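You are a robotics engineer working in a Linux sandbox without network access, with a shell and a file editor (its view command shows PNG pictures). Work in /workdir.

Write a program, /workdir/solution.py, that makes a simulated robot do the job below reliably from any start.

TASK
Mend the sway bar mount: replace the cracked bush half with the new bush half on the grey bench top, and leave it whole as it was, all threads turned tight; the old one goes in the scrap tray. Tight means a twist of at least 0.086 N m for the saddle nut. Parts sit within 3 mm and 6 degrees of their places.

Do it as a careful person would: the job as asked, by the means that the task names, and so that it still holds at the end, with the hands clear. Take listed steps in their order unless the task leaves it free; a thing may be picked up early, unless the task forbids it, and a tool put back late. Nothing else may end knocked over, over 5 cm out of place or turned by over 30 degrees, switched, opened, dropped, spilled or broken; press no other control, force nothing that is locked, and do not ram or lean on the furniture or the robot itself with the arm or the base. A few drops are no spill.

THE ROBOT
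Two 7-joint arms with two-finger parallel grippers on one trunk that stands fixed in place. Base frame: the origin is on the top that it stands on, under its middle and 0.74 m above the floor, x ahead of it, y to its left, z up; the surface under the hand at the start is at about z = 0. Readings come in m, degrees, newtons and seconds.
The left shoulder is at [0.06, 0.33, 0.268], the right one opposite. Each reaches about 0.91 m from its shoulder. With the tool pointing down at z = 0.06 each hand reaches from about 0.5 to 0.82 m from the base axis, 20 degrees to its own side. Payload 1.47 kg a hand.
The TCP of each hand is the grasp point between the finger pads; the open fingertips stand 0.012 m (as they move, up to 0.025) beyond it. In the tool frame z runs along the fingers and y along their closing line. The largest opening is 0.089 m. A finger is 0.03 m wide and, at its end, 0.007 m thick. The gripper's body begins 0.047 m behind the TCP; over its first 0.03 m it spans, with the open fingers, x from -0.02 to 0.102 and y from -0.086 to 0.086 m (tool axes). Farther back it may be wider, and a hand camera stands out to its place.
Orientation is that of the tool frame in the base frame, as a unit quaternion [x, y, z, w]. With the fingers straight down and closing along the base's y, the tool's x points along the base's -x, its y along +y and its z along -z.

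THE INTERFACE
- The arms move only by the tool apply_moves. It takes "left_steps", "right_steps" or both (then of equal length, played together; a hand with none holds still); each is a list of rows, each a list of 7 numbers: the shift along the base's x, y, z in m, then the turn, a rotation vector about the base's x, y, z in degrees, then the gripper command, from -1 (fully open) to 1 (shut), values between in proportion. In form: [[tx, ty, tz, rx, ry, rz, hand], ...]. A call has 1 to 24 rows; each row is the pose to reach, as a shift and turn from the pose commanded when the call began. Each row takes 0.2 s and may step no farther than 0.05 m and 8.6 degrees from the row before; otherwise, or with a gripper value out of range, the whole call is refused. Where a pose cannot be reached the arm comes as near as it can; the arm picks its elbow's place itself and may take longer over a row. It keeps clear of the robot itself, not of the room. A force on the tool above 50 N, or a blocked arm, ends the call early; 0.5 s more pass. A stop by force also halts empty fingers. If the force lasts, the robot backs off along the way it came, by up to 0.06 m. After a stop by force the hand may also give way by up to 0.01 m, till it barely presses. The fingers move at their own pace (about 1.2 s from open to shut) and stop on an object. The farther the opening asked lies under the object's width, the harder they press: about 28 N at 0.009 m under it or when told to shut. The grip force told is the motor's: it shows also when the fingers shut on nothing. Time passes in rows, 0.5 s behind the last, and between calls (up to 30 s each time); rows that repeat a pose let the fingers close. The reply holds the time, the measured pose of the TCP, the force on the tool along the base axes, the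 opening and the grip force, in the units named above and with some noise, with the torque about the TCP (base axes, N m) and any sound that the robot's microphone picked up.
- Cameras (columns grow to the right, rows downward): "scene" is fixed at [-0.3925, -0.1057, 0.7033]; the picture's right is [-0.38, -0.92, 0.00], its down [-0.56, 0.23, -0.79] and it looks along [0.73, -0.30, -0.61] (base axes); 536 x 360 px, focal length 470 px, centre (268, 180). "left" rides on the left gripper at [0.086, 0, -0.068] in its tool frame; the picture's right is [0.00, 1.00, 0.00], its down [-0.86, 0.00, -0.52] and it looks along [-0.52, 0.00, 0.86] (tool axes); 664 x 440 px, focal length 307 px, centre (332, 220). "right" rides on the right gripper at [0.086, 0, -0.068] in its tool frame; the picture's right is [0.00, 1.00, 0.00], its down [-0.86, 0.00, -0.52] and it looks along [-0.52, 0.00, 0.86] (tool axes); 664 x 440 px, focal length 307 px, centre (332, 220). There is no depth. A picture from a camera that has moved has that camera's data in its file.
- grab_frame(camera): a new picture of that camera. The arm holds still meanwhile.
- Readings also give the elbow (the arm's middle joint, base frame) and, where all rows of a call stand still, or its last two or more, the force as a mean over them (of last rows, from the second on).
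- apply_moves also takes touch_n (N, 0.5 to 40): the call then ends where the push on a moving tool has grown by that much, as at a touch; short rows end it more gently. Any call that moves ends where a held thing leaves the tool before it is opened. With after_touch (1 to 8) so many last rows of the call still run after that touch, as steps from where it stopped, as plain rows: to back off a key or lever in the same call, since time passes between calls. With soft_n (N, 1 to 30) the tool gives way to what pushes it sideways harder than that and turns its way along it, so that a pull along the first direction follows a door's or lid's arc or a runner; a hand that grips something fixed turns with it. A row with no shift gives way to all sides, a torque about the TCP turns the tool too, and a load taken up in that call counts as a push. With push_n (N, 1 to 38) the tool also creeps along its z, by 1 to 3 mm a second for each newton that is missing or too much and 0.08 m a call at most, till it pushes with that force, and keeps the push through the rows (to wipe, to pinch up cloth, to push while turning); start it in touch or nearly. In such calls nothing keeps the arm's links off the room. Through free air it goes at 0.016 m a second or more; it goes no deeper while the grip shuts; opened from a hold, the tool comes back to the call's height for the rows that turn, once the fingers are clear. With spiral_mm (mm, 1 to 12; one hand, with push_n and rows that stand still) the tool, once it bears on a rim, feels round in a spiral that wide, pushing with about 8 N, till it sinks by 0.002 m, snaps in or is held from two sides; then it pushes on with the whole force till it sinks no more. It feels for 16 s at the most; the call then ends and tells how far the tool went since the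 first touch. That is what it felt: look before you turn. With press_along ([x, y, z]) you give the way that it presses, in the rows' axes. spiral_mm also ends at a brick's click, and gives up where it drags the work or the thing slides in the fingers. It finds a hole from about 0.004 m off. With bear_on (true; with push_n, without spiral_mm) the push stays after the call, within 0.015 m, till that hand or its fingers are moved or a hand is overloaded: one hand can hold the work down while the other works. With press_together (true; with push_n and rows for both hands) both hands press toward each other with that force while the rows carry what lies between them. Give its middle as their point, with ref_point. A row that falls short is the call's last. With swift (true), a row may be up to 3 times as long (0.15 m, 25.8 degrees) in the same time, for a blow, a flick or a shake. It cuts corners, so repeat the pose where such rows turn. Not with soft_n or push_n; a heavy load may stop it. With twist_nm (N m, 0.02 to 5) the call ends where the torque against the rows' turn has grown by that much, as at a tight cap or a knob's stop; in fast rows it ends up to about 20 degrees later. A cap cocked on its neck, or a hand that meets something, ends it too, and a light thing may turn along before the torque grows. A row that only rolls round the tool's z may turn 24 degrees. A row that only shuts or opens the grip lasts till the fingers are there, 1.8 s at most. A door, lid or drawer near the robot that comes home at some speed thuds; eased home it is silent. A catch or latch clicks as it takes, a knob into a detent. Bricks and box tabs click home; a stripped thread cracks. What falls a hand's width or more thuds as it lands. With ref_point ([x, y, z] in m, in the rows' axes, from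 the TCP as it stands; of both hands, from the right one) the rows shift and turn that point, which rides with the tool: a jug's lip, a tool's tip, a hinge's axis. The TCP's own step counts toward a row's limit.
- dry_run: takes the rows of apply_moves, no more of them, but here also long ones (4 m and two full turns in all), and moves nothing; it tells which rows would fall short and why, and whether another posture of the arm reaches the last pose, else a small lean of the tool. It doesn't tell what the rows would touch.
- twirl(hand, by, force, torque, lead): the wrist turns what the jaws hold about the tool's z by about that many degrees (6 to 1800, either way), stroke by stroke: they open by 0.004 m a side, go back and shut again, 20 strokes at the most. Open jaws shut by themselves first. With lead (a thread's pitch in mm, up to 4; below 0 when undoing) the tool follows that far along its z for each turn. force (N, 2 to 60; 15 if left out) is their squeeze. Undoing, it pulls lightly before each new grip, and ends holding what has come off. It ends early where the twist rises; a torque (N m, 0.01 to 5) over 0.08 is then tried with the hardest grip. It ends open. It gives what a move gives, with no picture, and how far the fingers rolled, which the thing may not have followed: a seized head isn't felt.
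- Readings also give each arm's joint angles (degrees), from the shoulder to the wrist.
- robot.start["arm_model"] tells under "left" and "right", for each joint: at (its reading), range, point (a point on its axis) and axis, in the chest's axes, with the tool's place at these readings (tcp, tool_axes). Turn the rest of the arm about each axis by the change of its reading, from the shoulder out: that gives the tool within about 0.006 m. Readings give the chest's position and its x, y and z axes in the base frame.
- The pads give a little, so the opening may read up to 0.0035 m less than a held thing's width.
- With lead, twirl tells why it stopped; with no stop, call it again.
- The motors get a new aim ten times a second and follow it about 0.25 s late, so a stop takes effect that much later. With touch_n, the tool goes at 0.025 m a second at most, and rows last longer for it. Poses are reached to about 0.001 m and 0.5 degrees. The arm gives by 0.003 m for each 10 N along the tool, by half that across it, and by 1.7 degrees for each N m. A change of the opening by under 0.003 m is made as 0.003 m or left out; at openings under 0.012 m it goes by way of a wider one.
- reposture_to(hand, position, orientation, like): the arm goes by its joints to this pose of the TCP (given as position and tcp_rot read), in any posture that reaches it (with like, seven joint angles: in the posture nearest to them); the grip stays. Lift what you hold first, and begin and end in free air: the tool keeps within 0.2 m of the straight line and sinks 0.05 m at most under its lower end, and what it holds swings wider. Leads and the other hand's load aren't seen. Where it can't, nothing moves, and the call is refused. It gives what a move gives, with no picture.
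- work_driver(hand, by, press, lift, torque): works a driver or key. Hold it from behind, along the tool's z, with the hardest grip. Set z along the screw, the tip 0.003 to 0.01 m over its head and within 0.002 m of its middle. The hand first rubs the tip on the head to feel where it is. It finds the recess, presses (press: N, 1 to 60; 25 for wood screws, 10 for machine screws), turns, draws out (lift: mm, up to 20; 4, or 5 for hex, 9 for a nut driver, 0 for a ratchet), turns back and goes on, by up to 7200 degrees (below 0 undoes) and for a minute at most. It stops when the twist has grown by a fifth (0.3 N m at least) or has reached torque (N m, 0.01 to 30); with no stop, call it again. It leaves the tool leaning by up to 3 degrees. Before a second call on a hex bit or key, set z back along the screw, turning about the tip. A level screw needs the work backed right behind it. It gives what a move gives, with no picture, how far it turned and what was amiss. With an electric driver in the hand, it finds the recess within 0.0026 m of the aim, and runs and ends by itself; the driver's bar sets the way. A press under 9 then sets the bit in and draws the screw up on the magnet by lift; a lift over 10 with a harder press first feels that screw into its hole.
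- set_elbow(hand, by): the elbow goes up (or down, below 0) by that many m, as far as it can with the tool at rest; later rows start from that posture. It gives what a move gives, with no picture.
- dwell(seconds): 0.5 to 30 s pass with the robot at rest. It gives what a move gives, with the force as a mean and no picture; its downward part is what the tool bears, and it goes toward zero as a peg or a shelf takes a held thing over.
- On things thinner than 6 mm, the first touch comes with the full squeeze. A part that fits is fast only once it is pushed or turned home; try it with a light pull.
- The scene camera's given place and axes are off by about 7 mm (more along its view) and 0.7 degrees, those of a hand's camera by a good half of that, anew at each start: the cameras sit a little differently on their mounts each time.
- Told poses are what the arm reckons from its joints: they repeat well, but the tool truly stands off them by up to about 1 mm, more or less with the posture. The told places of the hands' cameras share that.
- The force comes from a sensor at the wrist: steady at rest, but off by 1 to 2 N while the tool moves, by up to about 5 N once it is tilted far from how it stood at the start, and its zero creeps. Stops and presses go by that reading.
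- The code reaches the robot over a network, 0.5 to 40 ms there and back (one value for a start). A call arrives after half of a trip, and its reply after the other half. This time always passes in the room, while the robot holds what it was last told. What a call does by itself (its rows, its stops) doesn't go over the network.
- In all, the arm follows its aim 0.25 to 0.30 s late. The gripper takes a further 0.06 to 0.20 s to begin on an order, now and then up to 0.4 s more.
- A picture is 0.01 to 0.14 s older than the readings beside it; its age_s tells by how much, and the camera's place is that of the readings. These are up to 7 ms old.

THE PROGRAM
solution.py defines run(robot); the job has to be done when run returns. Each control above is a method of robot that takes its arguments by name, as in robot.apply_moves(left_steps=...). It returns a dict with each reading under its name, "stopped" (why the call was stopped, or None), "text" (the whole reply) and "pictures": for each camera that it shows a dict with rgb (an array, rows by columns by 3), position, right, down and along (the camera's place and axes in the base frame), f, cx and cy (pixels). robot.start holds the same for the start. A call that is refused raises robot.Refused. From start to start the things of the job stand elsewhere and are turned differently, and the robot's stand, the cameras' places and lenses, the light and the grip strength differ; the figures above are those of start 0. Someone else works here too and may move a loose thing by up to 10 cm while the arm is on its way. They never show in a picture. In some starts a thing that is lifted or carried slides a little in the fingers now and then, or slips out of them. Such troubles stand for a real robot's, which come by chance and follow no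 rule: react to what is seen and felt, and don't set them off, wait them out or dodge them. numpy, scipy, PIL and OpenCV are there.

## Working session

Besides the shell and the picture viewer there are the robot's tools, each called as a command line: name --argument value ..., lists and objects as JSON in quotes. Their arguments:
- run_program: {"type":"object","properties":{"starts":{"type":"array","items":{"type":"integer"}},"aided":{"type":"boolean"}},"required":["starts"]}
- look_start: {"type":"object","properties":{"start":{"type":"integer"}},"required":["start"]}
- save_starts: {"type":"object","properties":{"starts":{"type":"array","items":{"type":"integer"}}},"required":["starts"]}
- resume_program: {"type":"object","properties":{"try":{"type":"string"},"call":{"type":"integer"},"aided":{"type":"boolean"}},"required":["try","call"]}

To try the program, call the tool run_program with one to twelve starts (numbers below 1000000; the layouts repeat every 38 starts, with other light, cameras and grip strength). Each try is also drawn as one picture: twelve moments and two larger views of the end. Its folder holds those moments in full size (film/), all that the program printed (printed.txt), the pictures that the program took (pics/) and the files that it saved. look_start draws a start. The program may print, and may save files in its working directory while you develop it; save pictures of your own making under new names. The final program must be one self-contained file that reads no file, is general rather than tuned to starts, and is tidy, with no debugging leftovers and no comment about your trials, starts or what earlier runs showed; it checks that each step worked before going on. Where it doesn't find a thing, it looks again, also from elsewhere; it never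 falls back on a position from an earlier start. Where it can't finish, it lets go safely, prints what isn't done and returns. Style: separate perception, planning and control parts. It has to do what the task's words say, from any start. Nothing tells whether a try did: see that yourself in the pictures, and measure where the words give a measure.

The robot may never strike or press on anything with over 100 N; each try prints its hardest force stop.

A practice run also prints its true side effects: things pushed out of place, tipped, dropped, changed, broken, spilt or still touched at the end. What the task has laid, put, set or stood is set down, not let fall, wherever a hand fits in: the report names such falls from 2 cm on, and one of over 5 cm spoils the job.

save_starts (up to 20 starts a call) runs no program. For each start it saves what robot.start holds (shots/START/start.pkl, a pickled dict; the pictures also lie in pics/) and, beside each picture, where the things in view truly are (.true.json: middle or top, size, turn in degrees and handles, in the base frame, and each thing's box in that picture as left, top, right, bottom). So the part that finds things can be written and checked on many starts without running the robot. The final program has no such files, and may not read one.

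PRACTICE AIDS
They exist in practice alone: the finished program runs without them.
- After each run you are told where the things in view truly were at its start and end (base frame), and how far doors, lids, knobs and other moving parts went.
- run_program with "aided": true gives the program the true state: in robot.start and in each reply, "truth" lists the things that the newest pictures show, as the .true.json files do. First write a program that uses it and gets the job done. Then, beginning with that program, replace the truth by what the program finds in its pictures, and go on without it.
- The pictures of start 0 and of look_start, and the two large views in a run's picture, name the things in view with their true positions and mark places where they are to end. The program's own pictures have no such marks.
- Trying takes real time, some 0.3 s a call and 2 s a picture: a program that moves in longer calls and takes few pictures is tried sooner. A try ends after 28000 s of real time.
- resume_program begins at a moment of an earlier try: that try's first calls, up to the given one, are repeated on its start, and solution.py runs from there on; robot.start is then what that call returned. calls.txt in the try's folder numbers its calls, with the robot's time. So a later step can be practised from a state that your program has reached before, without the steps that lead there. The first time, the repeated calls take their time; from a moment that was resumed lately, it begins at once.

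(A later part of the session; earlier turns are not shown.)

View /workdir/pics/m1.png

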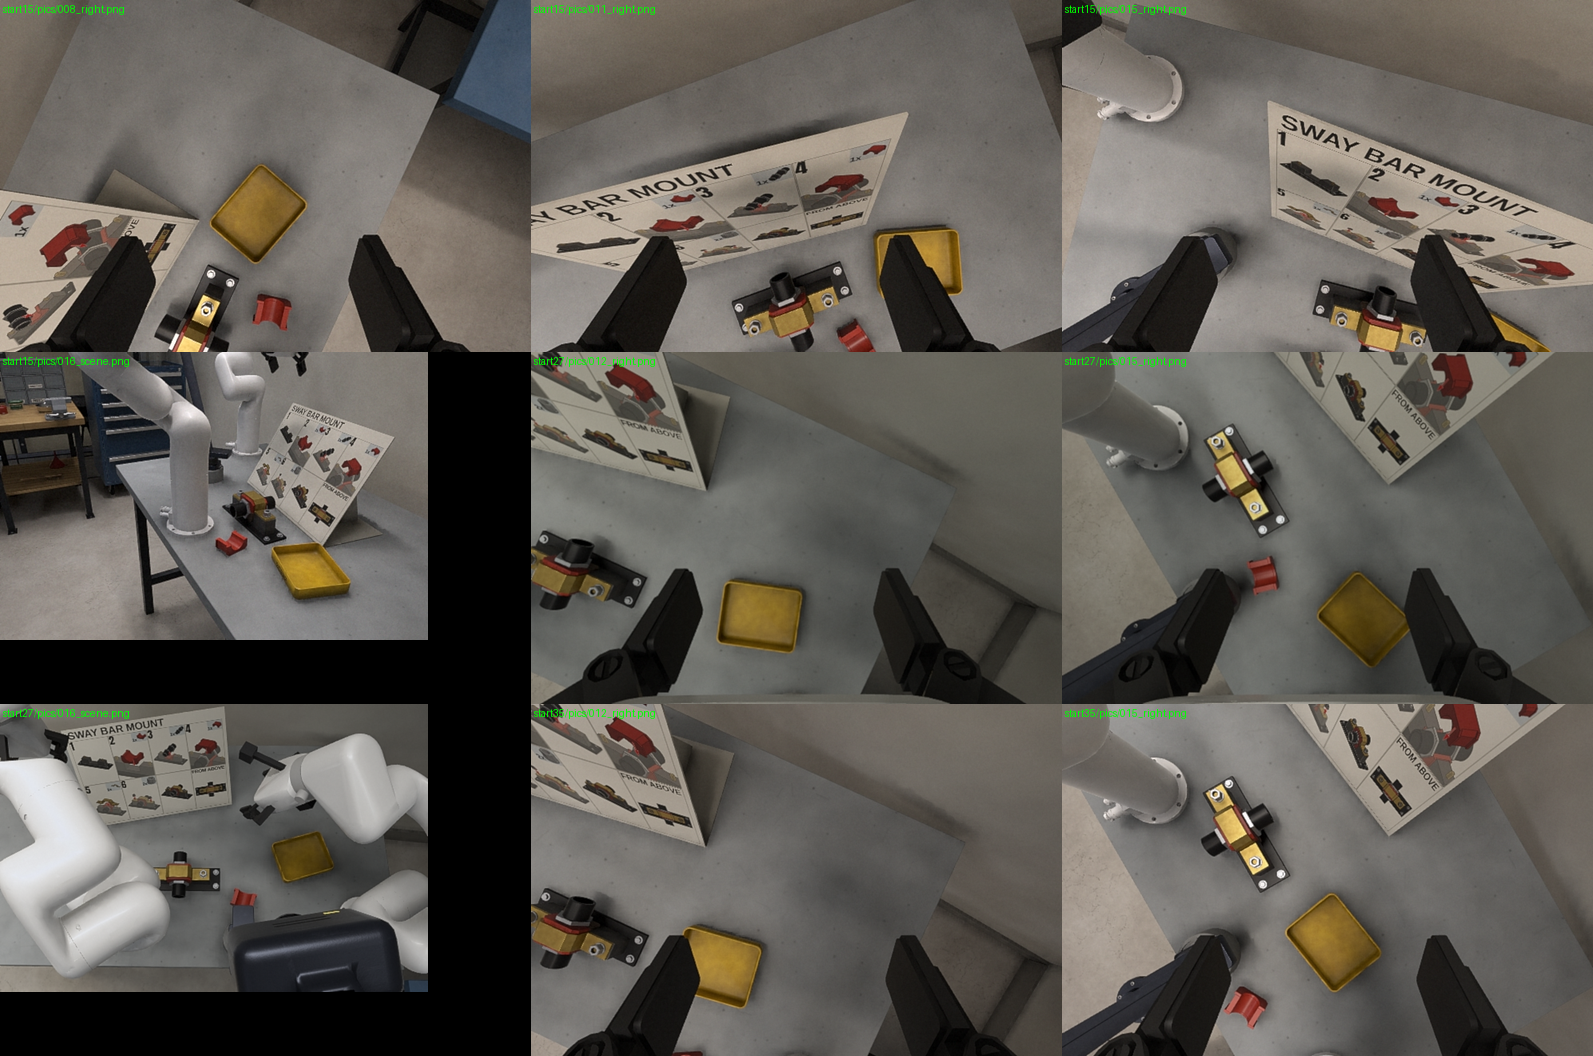

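```bash
cd /workdir && ls && wc -l src/*.py
```

```text
T.py
build.sh
crop.py
dev.py
devmodels.py
devvis.py
dims.py
dims_fit.py
err3.npy
exp_lib.py
exp_survey.py
fitdims.py
geo.py
kin.py
kt.py
lib0.py
mont.py
pics
probe_head.py
runs
shots
solution.py
src
start0
summ.py
t1.py
t2.py
t3.py
t4.py
truthio.py
   72 src/a_base.py
  177 src/b_solids.py
  144 src/c_parts.py
  143 src/d_vision.py
  189 src/e_fit.py
  123 src/f_plan.py
  120 src/g_arm.py
  968 total
```

```bash
cd /workdir && cat src/a_base.py src/b_solids.py src/c_parts.py
```

```text
import math
from typing import NamedTuple

import cv2
import numpy as np
from scipy import ndimage
from scipy.optimize import least_squares
from scipy.spatial import ConvexHull
from scipy.spatial.transform import Rotation as Rot

UP = np.array([0.0, 0.0, 1.0])
FULL_OPENING = 0.0889


class Trouble(Exception):
    """A step did not work."""


def wrap(angle, period=360.0):
    return (angle + period / 2) % period - period / 2


def heading(yaw):
    return np.array([math.cos(math.radians(yaw)), math.sin(math.radians(yaw)), 0.0])


def bearing(vector):
    return math.degrees(math.atan2(vector[1], vector[0]))


def at_height(point, z):
    return np.array([point[0], point[1], z])


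def turned(axis, angle):
    return Rot.from_euler(axis, angle, degrees=True).as_matrix()


def pose_of(position, frame=None):
    pose = np.eye(4)
    pose[:3, 3] = position
    if frame is not None:
        pose[:3, :3] = frame
    return pose


def placed(pose, points):
    return np.asarray(points) @ pose[:3, :3].T + pose[:3, 3]


def turn_between(first, second):
    """The rotation vector, in degrees, that takes one pose's or frame's axes to another's."""
    return Rot.from_matrix(second[:3, :3] @ first[:3, :3].T).as_rotvec(degrees=True)


def nudged(pose, step):
    """A pose shifted by step[:3] and turned about its own origin by step[3:] (radians)."""
    return pose_of(pose[:3, 3] + step[:3], Rot.from_rotvec(step[3:]).as_matrix() @ pose[:3, :3])


def pointing_down(yaw):
    """The tool frame with the fingers down and the camera toward this yaw."""
    x = heading(yaw)
    return np.column_stack([x, np.cross(-UP, x), -UP])


def tip_reach(opening):
    """How far the fingertips stand beyond the TCP."""
    return float(np.interp(opening, [0.0, 0.017, 0.032, 0.044, 0.052, 0.07, FULL_OPENING],
                           [0.0250, 0.0255, 0.0249, 0.0238, 0.0227, 0.0186, 0.0125]))


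# ---------------------------------------------------------------------------- solids

COLOURS = [None, 'red', 'brown', 'brass', 'yellow', 'dark']


def cross2(a, b):
    return a[..., 0] * b[..., 1] - a[..., 1] * b[..., 0]


def spread(length, spacing):
    """Shares of a length, about one spacing apart."""
    count = max(1, round(length / spacing))
    return (np.arange(count) + 0.5) / count


def arc(radius, first, last, count, centre=(0.0, 0.0)):
    angles = np.radians(np.linspace(first, last, count))
    return list(np.column_stack([np.cos(angles), np.sin(angles)]) * radius + centre)


def circle(radius, centre=(0.0, 0.0), count=20):
    return arc(radius, 0, 360, count + 1, centre)[:-1]


def hexagon(across_flats, first=0.0, centre=(0.0, 0.0)):
    return arc(across_flats / math.sqrt(3), first, first + 300, 6, centre)


def mirrored(half):
    """A whole outline from its half with positive first coordinates."""
    return list(half) + [(-a, b) for a, b in reversed(half) if abs(a) > 1e-9]


def rectangle(half_x, half_y):
    return mirrored([(half_x, -half_y), (half_x, half_y)])


class Prism:
    """An outline drawn out along one axis. Holes are outlines that show on its two ends."""

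    def __init__(self, outline, axis, span, colour=None, holes=()):
        outline = np.array(outline, float)
        anticlockwise = cross2(outline, np.roll(outline, -1, 0)).sum() > 0
        self.outline = outline if anticlockwise else outline[::-1]
        self.sides = np.roll(self.outline, -1, 0) - self.outline
        self.order = {'x': [1, 2, 0], 'y': [0, 2, 1], 'z': [0, 1, 2]}[axis]
        self.span = sorted(span)
        self.colour = colour
        self.holes = [np.array(hole) for hole in holes]
        self.box = np.column_stack([[outline.min(0), outline.max(0)], self.span])

    def lift(self, flat, along):
        flat, along = np.atleast_2d(flat), np.atleast_1d(along)
        points = np.empty((max(len(flat), len(along)), 3))
        points[:, self.order[:2]] = flat
        points[:, self.order[2]] = along
        return points

    def corners(self):
        return np.vstack([self.lift(self.outline, end) for end in self.span])

    def meets(self, starts, ends):
        """Which of these straight pieces lie partly inside."""
        start = starts[:, self.order]
        run = (ends - starts)[:, self.order] + [1.3e-9, 1.7e-9, 1.1e-9]
        shares = (self.box[:, None] - start) / run
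        first = np.maximum(shares.min(0).max(1), 0)
        last = np.minimum(shares.max(0).min(1), 1)
        hit = last > first
        if hit.any():
            run = run[hit, None, :2]
            offset = self.outline - start[hit, None, :2]
            slant = cross2(run, self.sides) + 1e-30
            on_side, on_run = cross2(offset, run) / slant, cross2(offset, self.sides) / slant
            ahead = (on_side >= 0) & (on_side < 1) & (on_run > first[hit, None] - 1e-7)
            hit[hit] = (ahead & (on_run < last[hit, None])).any(1) | (ahead.sum(1) % 2 == 1)
        return hit

    def side_normals(self):
        return self.sides[:, ::-1] * [1, -1] / np.linalg.norm(self.sides, axis=1)[:, None]

    def edges(self, spacing):
        """Points on the edges, with the edge's direction and the normals of its two faces."""
        normals = self.side_normals()
        low, high = self.span
        runs = []
        for k, corner in enumerate(self.outline):
            along = low + (high - low) * spread(high - low, spacing)
            runs.append((self.lift(corner, along), self.lift((0, 0), 1),
                         self.lift(normals[k - 1], 0), self.lift(normals[k], 0)))
        for ring in [self.outline] + self.holes:
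            for k, (corner, side) in enumerate(zip(ring, np.roll(ring, -1, 0) - ring)):
                length = np.linalg.norm(side)
                flat = corner + np.outer(spread(length, spacing), side)
                for end, outward in ((low, -1), (high, 1)):
                    cap = self.lift((0, 0), outward)
                    wall = self.lift(normals[k], 0) if ring is self.outline else cap
                    runs.append((self.lift(flat, end), self.lift(side / length, 0), cap, wall))
        return np.concatenate([np.stack(np.broadcast_arrays(*run), 1) for run in runs])

    def faces(self, spacing):
        """Points on the faces, with their normals."""
        low, high = self.span
        along = low + (high - low) * spread(high - low, spacing)
        runs = []
        for corner, side, normal in zip(self.outline, self.sides, self.side_normals()):
            for share in spread(np.linalg.norm(side), spacing):
                runs.append((self.lift(corner + share * side, along), self.lift(normal, 0)))
        size = self.box[1] - self.box[0]
        grid = np.array([(a, b) for a in spread(size[0], spacing) for b in spread(size[1], spacing)])
        grid = self.box[0, :2] + grid * size[:2]
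        middle = self.lift(grid, (low + high) / 2)
        grid = grid[self.meets(middle, middle)]
        for hole in self.holes:
            centre = hole.mean(0)
            grid = grid[np.linalg.norm(grid - centre, axis=1) > np.linalg.norm(hole[0] - centre)]
        if len(grid):
            runs += [(self.lift(grid, end), self.lift((0, 0), way)) for end, way in ((low, -1), (high, 1))]
        return np.concatenate([np.stack(np.broadcast_arrays(*run), 1) for run in runs])


class Shape:
    """A rigid thing made of prisms, with sample points on its edges and faces."""

    def __init__(self, prisms, spacing):
        self.prisms = prisms
        self.enclose(np.vstack([prism.corners() for prism in prisms]))
        edges = np.concatenate([prism.edges(spacing) for prism in prisms])
        point, first, second = edges[:, 0], edges[:, 2], edges[:, 3]
        covered = [self.holds(point + 4e-4 * out - 1e-4 * back) for out, back in
                   ((first, second), (second, first), (first + second, 0 * first))]
        self.edges = edges[~(covered[0] | covered[1] | covered[2])]
        likeness = (self.edges[:, 2] * self.edges[:, 3]).sum(1)
        self.sharp = (likeness < 0.9) | (likeness > 0.9999)
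        faces = [prism.faces(1.6 * spacing) for prism in prisms]
        colours = np.repeat([COLOURS.index(prism.colour) for prism in prisms], [len(f) for f in faces])
        faces = np.concatenate(faces)
        outside = ~self.holds(faces[:, 0] + 4e-4 * faces[:, 1])
        self.faces, self.colours = faces[outside], colours[outside]

    def enclose(self, points):
        hull = ConvexHull(points)
        self.corners = points[hull.vertices]
        self.planes = np.unique(hull.equations.round(5), axis=0)
        self.radius = np.linalg.norm(self.corners, axis=1).max()
        self.middle = (points.min(0) + points.max(0)) / 2

    def meets(self, starts, ends):
        return np.any([prism.meets(starts, ends) for prism in self.prisms], axis=0)

    def holds(self, points):
        return self.meets(points, points)

    def resting(self, position, frame):
        """Its pose when it lies, so turned, with its middle over this point of a level surface."""
        return pose_of(position - at_height(frame @ self.middle, (self.corners @ frame[2]).min()), frame)


class Assembly(Shape):
    """Several shapes, each with its pose, taken as one."""

    def __init__(self, members):
        self.members = [(shape, np.linalg.inv(pose)) for shape, pose in members]
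        self.enclose(np.vstack([placed(pose, shape.corners) for shape, pose in members]))
        self.edges = np.concatenate([self.carried(shape.edges, pose) for shape, pose in members])
        self.faces = np.concatenate([self.carried(shape.faces, pose) for shape, pose in members])
        self.sharp = np.concatenate([shape.sharp for shape, _ in members])
        self.colours = np.concatenate([shape.colours for shape, _ in members])

    @staticmethod
    def carried(samples, pose):
        samples = samples @ pose[:3, :3].T
        samples[:, 0] += pose[:3, 3]
        return samples

    def meets(self, starts, ends):
        return np.any([shape.meets(placed(back, starts), placed(back, ends)) for shape, back in self.members], axis=0)
# ---------------------------------------------------------------------------- the things of the job

STUD_X = 0.066
STUD_TOP = 0.063
SPLIT_Z = 0.0487
PITCH = 0.0015
NUT_FLATS = 0.017


def bush_half(colour):
    """The origin is on the bore's axis, which is y; the bore opens upward."""
    def profile(width, top):
        return mirrored([(width - 0.0068, -0.0287), (width, -0.0219), (width, top), (0.0196, top)]
                        + arc(0.0196, -15, -90, 6))
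    flanges = [Prism(profile(0.0324, 0), 'y', (side * 0.0169, side * 0.0219), colour) for side in (-1, 1)]
    return Shape([Prism(profile(0.0291, -0.0002), 'y', (-0.0169, 0.0169), colour)] + flanges, 0.003)


def bar_stub():
    collars = [Prism(hexagon(0.0457), 'y', (side * 0.0239, side * 0.0305)) for side in (-1, 1)]
    return Shape([Prism(circle(0.0188, count=24), 'y', (-0.0619, 0.0619), 'dark', [circle(0.0151)])] + collars, 0.003)


def saddle_clamp():
    hump = mirrored([(0.0246, 0.0339), (0.0346, 0.0239), (0.0346, 0), (0.0297, 0), (0.0297, 0.022), (0.0227, 0.0291)])
    ears = [Prism([(side * x, y) for x in (0.0346, 0.0818) for y in (-0.016, 0.016)[::1 if x < 0.05 else -1]],
                  'z', (0, 0.0046), 'brass', [circle(0.0061, (side * STUD_X, 0), 16)]) for side in (-1, 1)]
    return Shape([Prism(hump, 'y', (-0.016, 0.016), 'brass')] + ears, 0.003)


def saddle_nut():
    """The origin is under the flange; two flats face along x."""
    bore = [circle(0.0052, count=16)]
    return Shape([Prism(circle(0.0105), 'z', (0, 0.002), None, bore),
                  Prism(hexagon(NUT_FLATS, 30), 'z', (0.002, 0.0125), None, bore)], 0.0015)


def mount_stand():
    """The bolted plate with its seat and studs; x runs through the studs and y along the bar."""
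    block = mirrored([(0.084, 0.005), (0.084, 0.0486), (0.03, 0.0486), (0.03, 0.027), (0.023, 0.02)])
    prisms = [Prism(rectangle(0.1113, 0.0338), 'z', (0, 0.005), 'dark'), Prism(block, 'y', (-0.0158, 0.0158), 'dark')]
    for side in (-1, 1):
        prisms.append(Prism(circle(0.0045, (side * STUD_X, 0), 16), 'z', (0.0486, STUD_TOP), 'brass'))
        for bolt in ((side * 0.1001, -0.0203), (side * 0.1001, 0.0203)):
            prisms.append(Prism(circle(0.0073, bolt, 16), 'z', (0.005, 0.006)))
            prisms.append(Prism(hexagon(0.01, 30, bolt), 'z', (0.006, 0.0124)))
    return Shape(prisms, 0.004)


def scrap_tray():
    def rounded(half_x, half_y, radius=0.012):
        return mirrored(arc(radius, -90, 0, 4, (half_x - radius, radius - half_y))
                        + arc(radius, 0, 90, 4, (half_x - radius, half_y - radius)))
    return Shape([Prism(rounded(0.075, 0.06), 'z', (0.0285, 0.03), 'yellow'),
                  Prism(rounded(0.07, 0.055), 'z', (0, 0.0285), 'yellow')], 0.005)


def leaflet():
    """A wedge whose printed face looks along -y, with the print's grid and its boldest drawings."""
    def patch(x, y, half_x, half_y):
        return np.array(rectangle(half_x, half_y)) + (x, y)
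    grid = [patch(x, y, 0.05, 0.066) for x, y in ((-0.15, 0.073), (-0.05, 0.205), (0.05, 0.073), (0.15, 0.205))]
    drawings = [(-0.05, 0.2, 'red'), (0.152, 0.207, 'red'), (-0.158, 0.203, 'dark'), (0.152, 0.062, 'brass')]
    face = Shape([Prism(patch(0, 0.151, 0.21, 0.151), 'z', (-0.002, 0), None, grid)], 0.012)
    marks = Shape([Prism(patch(x, y, 0.02, 0.008), 'z', (0, 0.0005), colour) for x, y, colour in drawings], 0.003)
    back = Shape([Prism([(-0.09, 0), (0.0965, 0), (0.06, 0.26)], 'x', (-0.21, 0.21))], 0.05)
    for unseen in (marks, back):
        unseen.edges, unseen.sharp = unseen.edges[:0], unseen.sharp[:0]
    lean = pose_of((0, -0.0965, 0.002), turned('x', 60))
    return Assembly([(face, lean), (marks, lean), (back, np.eye(4))])


def finger_shape(opening):
    """A little more than the two fingers fill, in the tool's frame."""
    tip, inner = tip_reach(opening) + 0.001, opening / 2 - 0.0005
    profile = [(inner, tip), (inner + 0.009, tip), (inner + 0.014, tip - 0.031), (inner + 0.03, tip - 0.051),
               (0.076, -0.055), (0.076, -0.07), (inner, -0.07)]
    return Shape([Prism([(side * y, z) for y, z in profile], 'x', (-0.016, 0.016)) for side in (-1, 1)], 0.05)


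class Grip(NamedTuple):
    """A way to hold a part, in its own frame."""
    axis: tuple       # the closing line
    width: float
    depth: float      # how far under the part's middle the fingertips go


class Kind(NamedTuple):
    shape: Shape
    colour: str
    twins: list       # turns after which it looks the same
    rests: list       # the ways in which it can lie on the bench
    grips: list       # the preferred one first


X, Y, Z = np.eye(3)
UPRIGHT, OVERTURNED = np.eye(3), turned('y', 180)
HALF_TURNS = [UPRIGHT, turned('z', 180)]
HALF_RESTS = [UPRIGHT, OVERTURNED, turned('x', 90), turned('y', 90)]
ALONG_BORE, ACROSS_BORE, OVER_BORE = Grip(Y, 0.0438, 0.012), Grip(X, 0.0582, 0.008), Grip(Z, 0.0287, 0.012)
RED_HALF = bush_half('red')
NUT = Kind(saddle_nut(), None, [turned('z', 60 * k) for k in range(6)],
           [UPRIGHT, OVERTURNED, turned('y', 101), turned('y', 95) @ turned('z', 30)],
           [Grip(heading(60 * k), NUT_FLATS, 0.0028) for k in range(3)])
KINDS = {
    'stand': Kind(mount_stand(), 'dark', HALF_TURNS, [UPRIGHT], []),
    'tray': Kind(scrap_tray(), 'yellow', HALF_TURNS, [UPRIGHT], []),
    'leaflet': Kind(leaflet(), 'red', [UPRIGHT], [UPRIGHT], []),
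    'cracked half': Kind(bush_half('brown'), 'brown', HALF_TURNS, HALF_RESTS, [ALONG_BORE, ACROSS_BORE, OVER_BORE]),
    'new half': Kind(RED_HALF, 'red', HALF_TURNS, HALF_RESTS, [ALONG_BORE, ACROSS_BORE, OVER_BORE]),
    'upper half': Kind(RED_HALF, 'red', HALF_TURNS, HALF_RESTS, [ACROSS_BORE, ALONG_BORE, OVER_BORE]),
    'bar': Kind(bar_stub(), 'dark', [flip @ turned('y', 60 * k) for flip in HALF_TURNS for k in range(6)],
                [UPRIGHT], [Grip(Y, 0.061, -0.0194)]),
    'clamp': Kind(saddle_clamp(), 'brass', HALF_TURNS, [UPRIGHT, turned('x', 90), OVERTURNED],
                  [Grip(X, 0.0692, 0.0068), Grip(Y, 0.032, 0.0068)]),
    'first nut': NUT,
    'second nut': NUT,
}
SEATS = {
    'stand': np.eye(4),
    'cracked half': pose_of((0, 0, SPLIT_Z)),
    'new half': pose_of((0, 0, SPLIT_Z)),
    'bar': pose_of((0, 0, 0.0481)),
    'upper half': pose_of((0, 0, SPLIT_Z), OVERTURNED),
    'clamp': pose_of((0, 0, 0.049)),
    'first nut': pose_of((-STUD_X, 0, 0.0537)),
    'second nut': pose_of((STUD_X, 0, 0.0537)),
}
FITTED = [name for name in SEATS if name != 'new half']
WHOLE_MOUNT = Kind(Assembly([(KINDS[name].shape, SEATS[name]) for name in FITTED]), 'brass', HALF_TURNS, [UPRIGHT], [])


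def nearest_twin(kind, pose, like):
    """Of the poses in which the thing looks the same, the one turned most like another."""
    twin = max(kind.twins, key=lambda turn: np.trace(like[:3, :3].T @ pose[:3, :3] @ turn))
    return pose @ pose_of((0, 0, 0), twin)


def misfit(kind, pose, goal):
    """How far a thing is from a goal pose, in m and in degrees."""
    pose = nearest_twin(kind, pose, goal)
    shift = placed(pose, kind.shape.middle) - placed(goal, kind.shape.middle)
    turn = turn_between(goal, pose)
    return np.linalg.norm(shift), np.linalg.norm(turn[:2] if kind is NUT else turn)
```

```bash
cd /workdir && cat src/d_vision.py src/e_fit.py
```

```text
# ---------------------------------------------------------------------------- perception: pictures

BINS = 8


def unit(vectors):
    return vectors / (np.linalg.norm(vectors, axis=-1, keepdims=True) + 1e-12)


def ramp(values, low, high):
    return np.clip((values - low) / (high - low), 0, 1)


def colour_maps(rgb):
    """How much each pixel looks like each of COLOURS, with the bench taken as grey."""
    logs = np.log(cv2.GaussianBlur(rgb.astype(np.float32), (0, 0), 1.0) + 6)
    light = logs.mean(2)
    warm, yellow = logs[..., 0] - logs[..., 1], logs[..., 1] - logs[..., 2]
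    plain = (light > np.percentile(light, 40)) & (np.abs(warm) < 0.35) & (np.abs(yellow) < 0.35)
    if plain.any():
        warm, yellow = warm - np.median(warm[plain]), yellow - np.median(yellow[plain])
        light = light - np.median(light[plain])
    golden = ramp(yellow, 0.2, 0.4) * ramp(yellow - warm, 0.0, 0.15)
    red = ramp(warm, 0.33, 0.5) * ramp(warm - yellow, 0.05, 0.25)
    maps = {None: 0 * light, 'red': red, 'brass': golden, 'yellow': golden * ramp(yellow, 0.5, 0.8),
            'brown': ramp(warm, 0.04, 0.12) * (1 - red) * (1 - golden),
            'dark': ramp(-light, 0.3, 0.6) * (1 - red) * (1 - golden)}
    return np.stack([maps[colour] for colour in COLOURS]).astype(np.float32)


class Picture:
    """A picture with its camera's place, its edges and its colours."""

    def __init__(self, shot, camera_error=None, blockers=()):
        self.rgb = np.ascontiguousarray(shot['rgb'], np.uint8)
        axes = np.column_stack([shot['right'], shot['down'], shot['along']])
        self.told = pose_of(shot['position'], Rot.from_matrix(axes).as_matrix())
        self.pose = self.told if camera_error is None else self.told @ camera_error
        self.focal = float(shot['f'])
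        self.centre = np.array([shot['cx'], shot['cy']]) - 0.5
        self.size = np.array(self.rgb.shape[1::-1])
        self.blockers = list(blockers)
        self.colours = colour_maps(self.rgb)
        shade = cv2.GaussianBlur(np.sqrt(self.rgb.astype(np.float32) + 8), (0, 0), 0.8)
        self.slopes = [cv2.Sobel(shade, cv2.CV_32F, *way, scale=0.125) for way in ((1, 0), (0, 1))]
        self.grain = max(0.02, float(np.median(np.hypot(*self.slopes).mean(2))))
        self.gaps = self.edge_distances()

    @property
    def eye(self):
        return self.pose[:3, 3]

    def edge_distances(self):
        """For each direction of an edge, how far each pixel is from such an edge."""
        sx, sy = self.slopes
        xx, xy, yy = (sx * sx).mean(2), (sx * sy).mean(2), (sy * sy).mean(2)
        angle = 0.5 * np.arctan2(2 * xy, xx - yy)
        strength = 1000 * np.sqrt(xx + yy)
        low = 1000 * max(0.06, 2.2 * self.grain)
        self.edges = cv2.Canny((strength * np.cos(angle)).astype(np.int16),
                               (strength * np.sin(angle)).astype(np.int16), low, 2 * low, L2gradient=True) > 0
        way = angle / np.pi * BINS
        return np.stack([cv2.distanceTransform((~self.edges | (np.abs(wrap(way - k, BINS)) > 1.1)).astype(np.uint8),
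                                               cv2.DIST_L2, 3) for k in range(BINS)])

    def project(self, points):
        local = (points - self.eye) @ self.pose[:3, :3]
        return self.centre + self.focal * local[..., :2] / np.maximum(local[..., 2:], 1e-3)

    def on_level(self, pixels, z):
        """Where the rays through these pixels meet a level plane."""
        flat = (np.asarray(pixels) - self.centre) / self.focal
        rays = np.concatenate([flat, np.ones_like(flat[..., :1])], -1) @ self.pose[:3, :3].T
        return self.eye + rays * (z - self.eye[2]) / np.minimum(rays[..., 2:], -1e-3)

    def read(self, layers, layer, pixels):
        column, row = np.moveaxis(np.clip(pixels + 0.5, 0, self.size - 1).astype(int), -1, 0)
        return layers[layer, row, column]

    def shows(self, points, bodies=()):
        """Which points are in the picture and behind none of these (shape, pose) pairs or the fingers."""
        pixels = self.project(points)
        seen = ((pixels > 2) & (pixels < self.size - 3)).all(1)
        for shape, pose in list(bodies) + self.blockers:
            back = np.linalg.inv(pose)
            starts, eye = placed(back, points[seen]), placed(back, self.eye)
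            share = np.clip((starts * (starts - eye)).sum(1) / ((starts - eye) ** 2).sum(1), 0, 1)
            near = np.linalg.norm(starts + share[:, None] * (eye - starts), axis=1) < shape.radius
            if near.any():
                seen[np.flatnonzero(seen)[near]] = ~shape.meets(starts[near], eye)
        return seen

    def outline(self, shape, pose, others=()):
        """The points of a shape's edges that should show, and the edges' directions."""
        points = placed(pose, shape.edges[:, 0])
        way, first, second = np.moveaxis(shape.edges[:, 1:] @ pose[:3, :3].T, 1, 0)
        sight = unit(self.eye - points)
        fronts = ((first * sight).sum(1) > 0).astype(int) + ((second * sight).sum(1) > 0)
        keep = ((fronts == 1) | (fronts == 2) & shape.sharp) & (np.abs((way * sight).sum(1)) < 0.95)
        lifted = points + 8e-4 * sight + 1.5e-4 * (first + second)
        keep[keep] = self.shows(lifted[keep], [(shape, pose), *others])
        return points[keep], way[keep]

    def surface(self, shape, pose, others=()):
        """The points of a shape's coloured faces that should show, and their colours."""
        points, normals = placed(pose, shape.faces[:, 0]), shape.faces[:, 1] @ pose[:3, :3].T
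        keep = ((normals * unit(self.eye - points)).sum(1) > 0.25) & (shape.colours > 0)
        keep[keep] = self.shows((points + 4e-4 * normals)[keep], [(shape, pose), *others])
        return points[keep], shape.colours[keep]

    def across(self, points, ways):
        """The pixels of edge points and the picture's directions across those edges."""
        pixels = self.project(points)
        return pixels, unit(self.project(points + 1e-4 * ways) - pixels)[..., ::-1] * [1, -1]

    def edge_gaps(self, pixels, normals):
        bins = np.round(np.arctan2(normals[..., 1], normals[..., 0]) / np.pi * BINS).astype(int) % BINS
        return self.read(self.gaps, bins, pixels)

    def match(self, points, ways, reach):
        """Looks across each edge point for the picture's edge, up to reach pixels away.

        Gives how far off it is, how that changes with the point's place, and how sure it is.
        """
        pixels, normals = self.across(points, ways)
        steps = np.arange(-math.ceil(reach) - 1, math.ceil(reach) + 1.1, 0.5)
        track = (pixels[:, None] + steps[:, None] * normals[:, None]).astype(np.float32)
        slope = 0
        for aside in (-1, 0, 1):
            line = track + (aside * normals[:, None, ::-1] * [1, -1]).astype(np.float32)
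            for k in (0, 1):
                taken = cv2.remap(self.slopes[k], line, None, cv2.INTER_CUBIC, borderMode=cv2.BORDER_REPLICATE)
                slope = slope + taken * normals[:, k, None, None] / 3
        strength = np.sqrt((slope ** 2).mean(2))
        before, here, after = strength[:, :-2], strength[:, 1:-1], strength[:, 2:]
        sure = (here >= before) * (here > after) * ramp(here, 1.5 * self.grain, 0.2 + 2 * self.grain)
        best = np.arange(len(points)), (sure * (1 + 0.3 * here) * np.exp(-(steps[1:-1] / reach) ** 2)).argmax(1)
        bend = np.minimum(before[best] - 2 * here[best] + after[best], -1e-6)
        offsets = steps[1:-1][best[1]] + np.clip(0.25 * (before[best] - after[best]) / bend, -0.25, 0.25)
        depths = (points - self.eye) @ self.pose[:3, 2]
        inward = -(normals * (pixels - self.centre)).sum(1) / self.focal
        pulls = np.column_stack([normals, inward]) @ self.pose[:3, :3].T * (self.focal / depths)[:, None]
        return offsets, pulls, sure[best] / (1 + (2.5 * offsets / reach) ** 2) ** 2
# ---------------------------------------------------------------------------- perception: poses

LYING = np.array([0.01, 0.01, 2e-4, 0.002, 0.002, 0.2])
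LOOSE = np.array([0.01, 0.01, 0.01, 0.2, 0.2, 0.2])


class Sighting(NamedTuple):
    pose: np.ndarray
    edges: float           # the share of its edges that show where they should
    colour: float          # the share of its faces that have their colour
    count: int             # how many edge points were in view
    firmness: np.ndarray   # how well shifts and turns are fixed: the inverse of their covariance

    @property
    def score(self):
        return (self.edges + 0.5 * self.colour) / 1.5 * min(1.0, self.count / 60)


def difference(first, second):
    """The shift and turn (radians) from one pose to another, as nudged takes them."""
    return np.concatenate([second[:3, 3] - first[:3, 3], np.radians(turn_between(first, second))])


def agreement(shape, pose, pictures, others, shifts, tolerance, most=200):
    """For each shift of the pose: how well edges and colours agree, and how many edge points show."""
    edges, colours = [], []
    for picture in pictures:
        points, ways = picture.outline(shape, pose, others)
        if len(points) < 5:
            continue
        skip = 1 + len(points) // most
        pixels = max(1.3, tolerance * picture.focal / np.linalg.norm(points.mean(0) - picture.eye))
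        normals = picture.across(points[::skip], ways[::skip])[1]
        gaps = picture.edge_gaps(picture.project(points[::skip] + shifts[:, None]), normals)
        edges.append((np.exp(-0.5 * (gaps / pixels) ** 2).sum(1) * skip, gaps.shape[1] * skip))
        points, layers = picture.surface(shape, pose, others)
        skip = 1 + len(points) // most
        hits = picture.read(picture.colours, layers[::skip], picture.project(points[::skip] + shifts[:, None]))
        colours.append((hits.sum(1) * skip, hits.shape[1] * skip))
    count, coloured = (sum(n for _, n in pairs) for pairs in (edges, colours))
    edge = sum((hit for hit, _ in edges), np.zeros(len(shifts))) / max(count, 1)
    return edge, sum(hit for hit, _ in colours) / coloured if coloured else edge, count


def refine(shape, pose, pictures, others, slack, axes=UPRIGHT, reach=6.0):
    """Draws a pose onto the pictures' edges. Slack is how far it may shift and turn along the given axes."""
    both = np.kron(np.eye(2), axes)
    first, prior = pose, both @ np.diag(slack ** -2.0) @ both.T
    for pixels in np.geomspace(reach, 2.0, 4):
        outlines = [(picture, *picture.outline(shape, pose, others)) for picture in pictures]
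        start = pose
        for _ in range(5):
            firmness, drive = np.zeros((6, 6)), -prior @ difference(first, pose)
            since = pose @ np.linalg.inv(start)
            for picture, points, ways in outlines:
                if len(points):
                    points = placed(since, points)
                    offsets, pulls, weights = picture.match(points, ways @ since[:3, :3].T, pixels)
                    rows = np.hstack([pulls, np.cross(points - pose[:3, 3], pulls)])
                    firmness += rows.T @ (rows * weights[:, None]) * 0.5
                    drive += rows.T @ (weights * offsets) * 0.5
            step = np.linalg.solve(firmness + prior, drive)
            pose = nudged(pose, step)
            if np.linalg.norm(step[:3]) + shape.radius * np.linalg.norm(step[3:]) < 1e-4:
                break
    edges, colour, count = agreement(shape, pose, pictures, others, np.zeros((1, 3)), 0.0, 1000)
    return Sighting(pose, edges[0], colour[0], count, firmness)


def lattice(extents, step, axes=UPRIGHT):
    """Shifts along the axes, up to these extents either way."""
    runs = [np.arange(-round(extent / step), round(extent / step) + 1) * step for extent in extents]
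    return np.stack(np.meshgrid(*runs), -1).reshape(-1, 3) @ axes.T


def search(shape, guesses, pictures, others, shifts, step, slack, axes=UPRIGHT, tries=4):
    """The best sighting near any of the guessed poses."""
    ranked = []
    for guess in guesses:
        edges, colour, count = agreement(shape, guess, pictures, others, shifts, 0.7 * step)
        scores = (edges + 0.5 * colour) * min(1.0, count / 60)
        ranked.append((scores.max(), pose_of(guess[:3, 3] + shifts[scores.argmax()], guess[:3, :3])))
    ranked.sort(key=lambda entry: -entry[0])
    scale = max(picture.focal / np.linalg.norm(ranked[0][1][:3, 3] - picture.eye) for picture in pictures)
    reach = float(np.clip(1.2 * step * scale, 3.0, 10.0))
    return max((refine(shape, pose, pictures, others, slack, axes, reach) for _, pose in ranked[:tries]),
               key=lambda sighting: sighting.score)


def swung(shape, pose, axis, angles):
    """The pose turned about the thing's middle by each of these angles."""
    middle = placed(pose, shape.middle)
    turns = [Rot.from_rotvec(np.radians(angle) * axis).as_matrix() for angle in angles]
    return [pose_of(middle + turn @ (pose[:3, 3] - middle), turn @ pose[:3, :3]) for turn in turns]


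def search_step(shape):
    return float(np.clip(shape.radius / 14, 0.0012, 0.006))


def find_near(kind, guess, pictures, others, slack=LYING, extent=0.006):
    """The thing where it is expected, give or take a little."""
    step = search_step(kind.shape)
    angles = range(-30, 30, 10) if kind is NUT else (0, -5, 5)
    guesses = swung(kind.shape, guess, UP, angles)
    return search(kind.shape, guesses, pictures, others, lattice((extent, extent, 0), step), step, slack, tries=2)


def covered(picture, bodies):
    """The pixels that these bodies or the fingers may fill."""
    mask = np.zeros(picture.rgb.shape[:2], np.uint8)
    outlines = [(shape.corners, pose) for shape, pose in bodies]
    outlines += [(prism.corners(), pose) for shape, pose in picture.blockers for prism in shape.prisms]
    for corners, pose in outlines:
        points = placed(pose, corners)
        ahead = (points - picture.eye) @ picture.pose[:3, 2] > 0.01
        if ahead.sum() > 2:
            cv2.fillConvexPoly(mask, cv2.convexHull(picture.project(points[ahead]).astype(np.int32)), 1)
    return cv2.dilate(mask, np.ones((5, 5), np.uint8)) > 0


def likely_places(kind, pictures, masks, centre, extent, count):
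    """Places on the bench where the thing's colour, or for a grey thing edges, gather."""
    cell = 0.003
    grid = lattice((extent, extent, 0), cell) + at_height(centre, np.ptp(kind.shape.corners[:, 2]) * 0.6)
    side = round(math.sqrt(len(grid)))
    total, views = np.zeros(len(grid)), np.zeros(len(grid))
    for picture in pictures:
        if kind.colour:
            evidence = picture.colours[COLOURS.index(kind.colour)]
        else:
            plain = cv2.dilate(picture.colours[1:5].max(0), np.ones((5, 5), np.uint8)) < 0.7
            evidence = cv2.dilate(picture.edges.astype(np.float32), np.ones((3, 3), np.uint8)) * plain
        pixels = picture.project(grid)
        seen = ((pixels > 0) & (pixels < picture.size - 1)).all(1)
        seen &= ~picture.read(covered(picture, masks)[None], 0, pixels)
        total += seen * picture.read(evidence[None], 0, pixels)
        views += seen
    density = (total / np.maximum(views, 1)).reshape(side, side)
    width = min(kind.shape.radius, 0.06) / cell
    density = ndimage.gaussian_filter(density, 0.4 * width) - ndimage.gaussian_filter(density, 1.2 * width)
    peaks = np.flatnonzero((density == ndimage.maximum_filter(density, 5)) & (density > 0.03))
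    return [at_height(grid[k], 0) for k in peaks[np.argsort(-density.flat[peaks])][:count]]


def find_lying(kind, pictures, others, masks, centre, extent, rests=None, count=4):
    """The best sighting of the thing, turned any way, on the bench within an extent of a centre."""
    shape, step = kind.shape, 1.3 * search_step(kind.shape)
    shifts = lattice((0.4 * shape.radius + 0.004, 0.4 * shape.radius + 0.004, 0), step)
    sightings = []
    for place in likely_places(kind, pictures, masks, centre, extent, count):
        near = [picture for picture in pictures if picture.shows(place[None] + 0.02 * UP)[0]]
        guesses = []
        for rest in rests or kind.rests:
            period = 360 // sum(abs((rest @ twin @ rest.T)[2, 2] - 1) < 1e-3 for twin in kind.twins)
            guesses += [shape.resting(place, turned('z', yaw) @ rest) for yaw in range(0, period, 12)]
        if near:
            sightings.append(search(shape, guesses, near, others, shifts, step, LYING))
    return max(sightings, key=lambda sighting: sighting.score, default=None)


def find_leaflet(pictures, mount, others):
    """The leaflet stands beyond the mount and faces it, roughly."""
    shape = KINDS['leaflet'].shape
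    guesses = [mount @ pose_of((x, y, 0), turned('z', yaw))
               for x in (-0.24, -0.08, 0.08, 0.24) for y in (0.22, 0.38) for yaw in range(-32, 33, 4)]
    shifts = lattice((0.084, 0.084, 0), 0.012, mount[:3, :3])
    return search(shape, guesses, pictures, others, shifts, 0.012, LYING * [3, 3, 10, 3, 3, 1], tries=6)


def calibrate(views, mount, camera_error):
    """The mount's pose and the hand camera's error that best explain (picture, sighting) pairs."""
    spreads = np.array([0.02, 0.02, 0.001, 0.002, 0.002, 0.2] + [0.004] * 3 + [0.008] * 3)
    wobble = np.diag(np.array([1.5e-4] * 3 + [0.0015] * 3) ** 2)
    roots = [np.linalg.cholesky(np.linalg.inv(np.linalg.inv(seen.firmness + np.eye(6)) + wobble)).T
             for _, seen in views]
    level = pose_of(at_height(mount[:3, 3], 0), turned('z', bearing(mount[:, 0])))

    def unpack(values):
        return nudged(level, values[:6] * spreads[:6]), nudged(np.eye(4), values[6:] * spreads[6:])

    def errors(values):
        pose, error = unpack(values)
        return np.concatenate([values] + [
            root @ difference(seen.pose, picture.pose @ np.linalg.inv(picture.told @ error) @ pose)
            for (picture, seen), root in zip(views, roots)])

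    first = np.concatenate([np.zeros(6), difference(np.eye(4), camera_error)]) / spreads
    return unpack(least_squares(errors, first, loss='soft_l1', f_scale=3.0).x)
```

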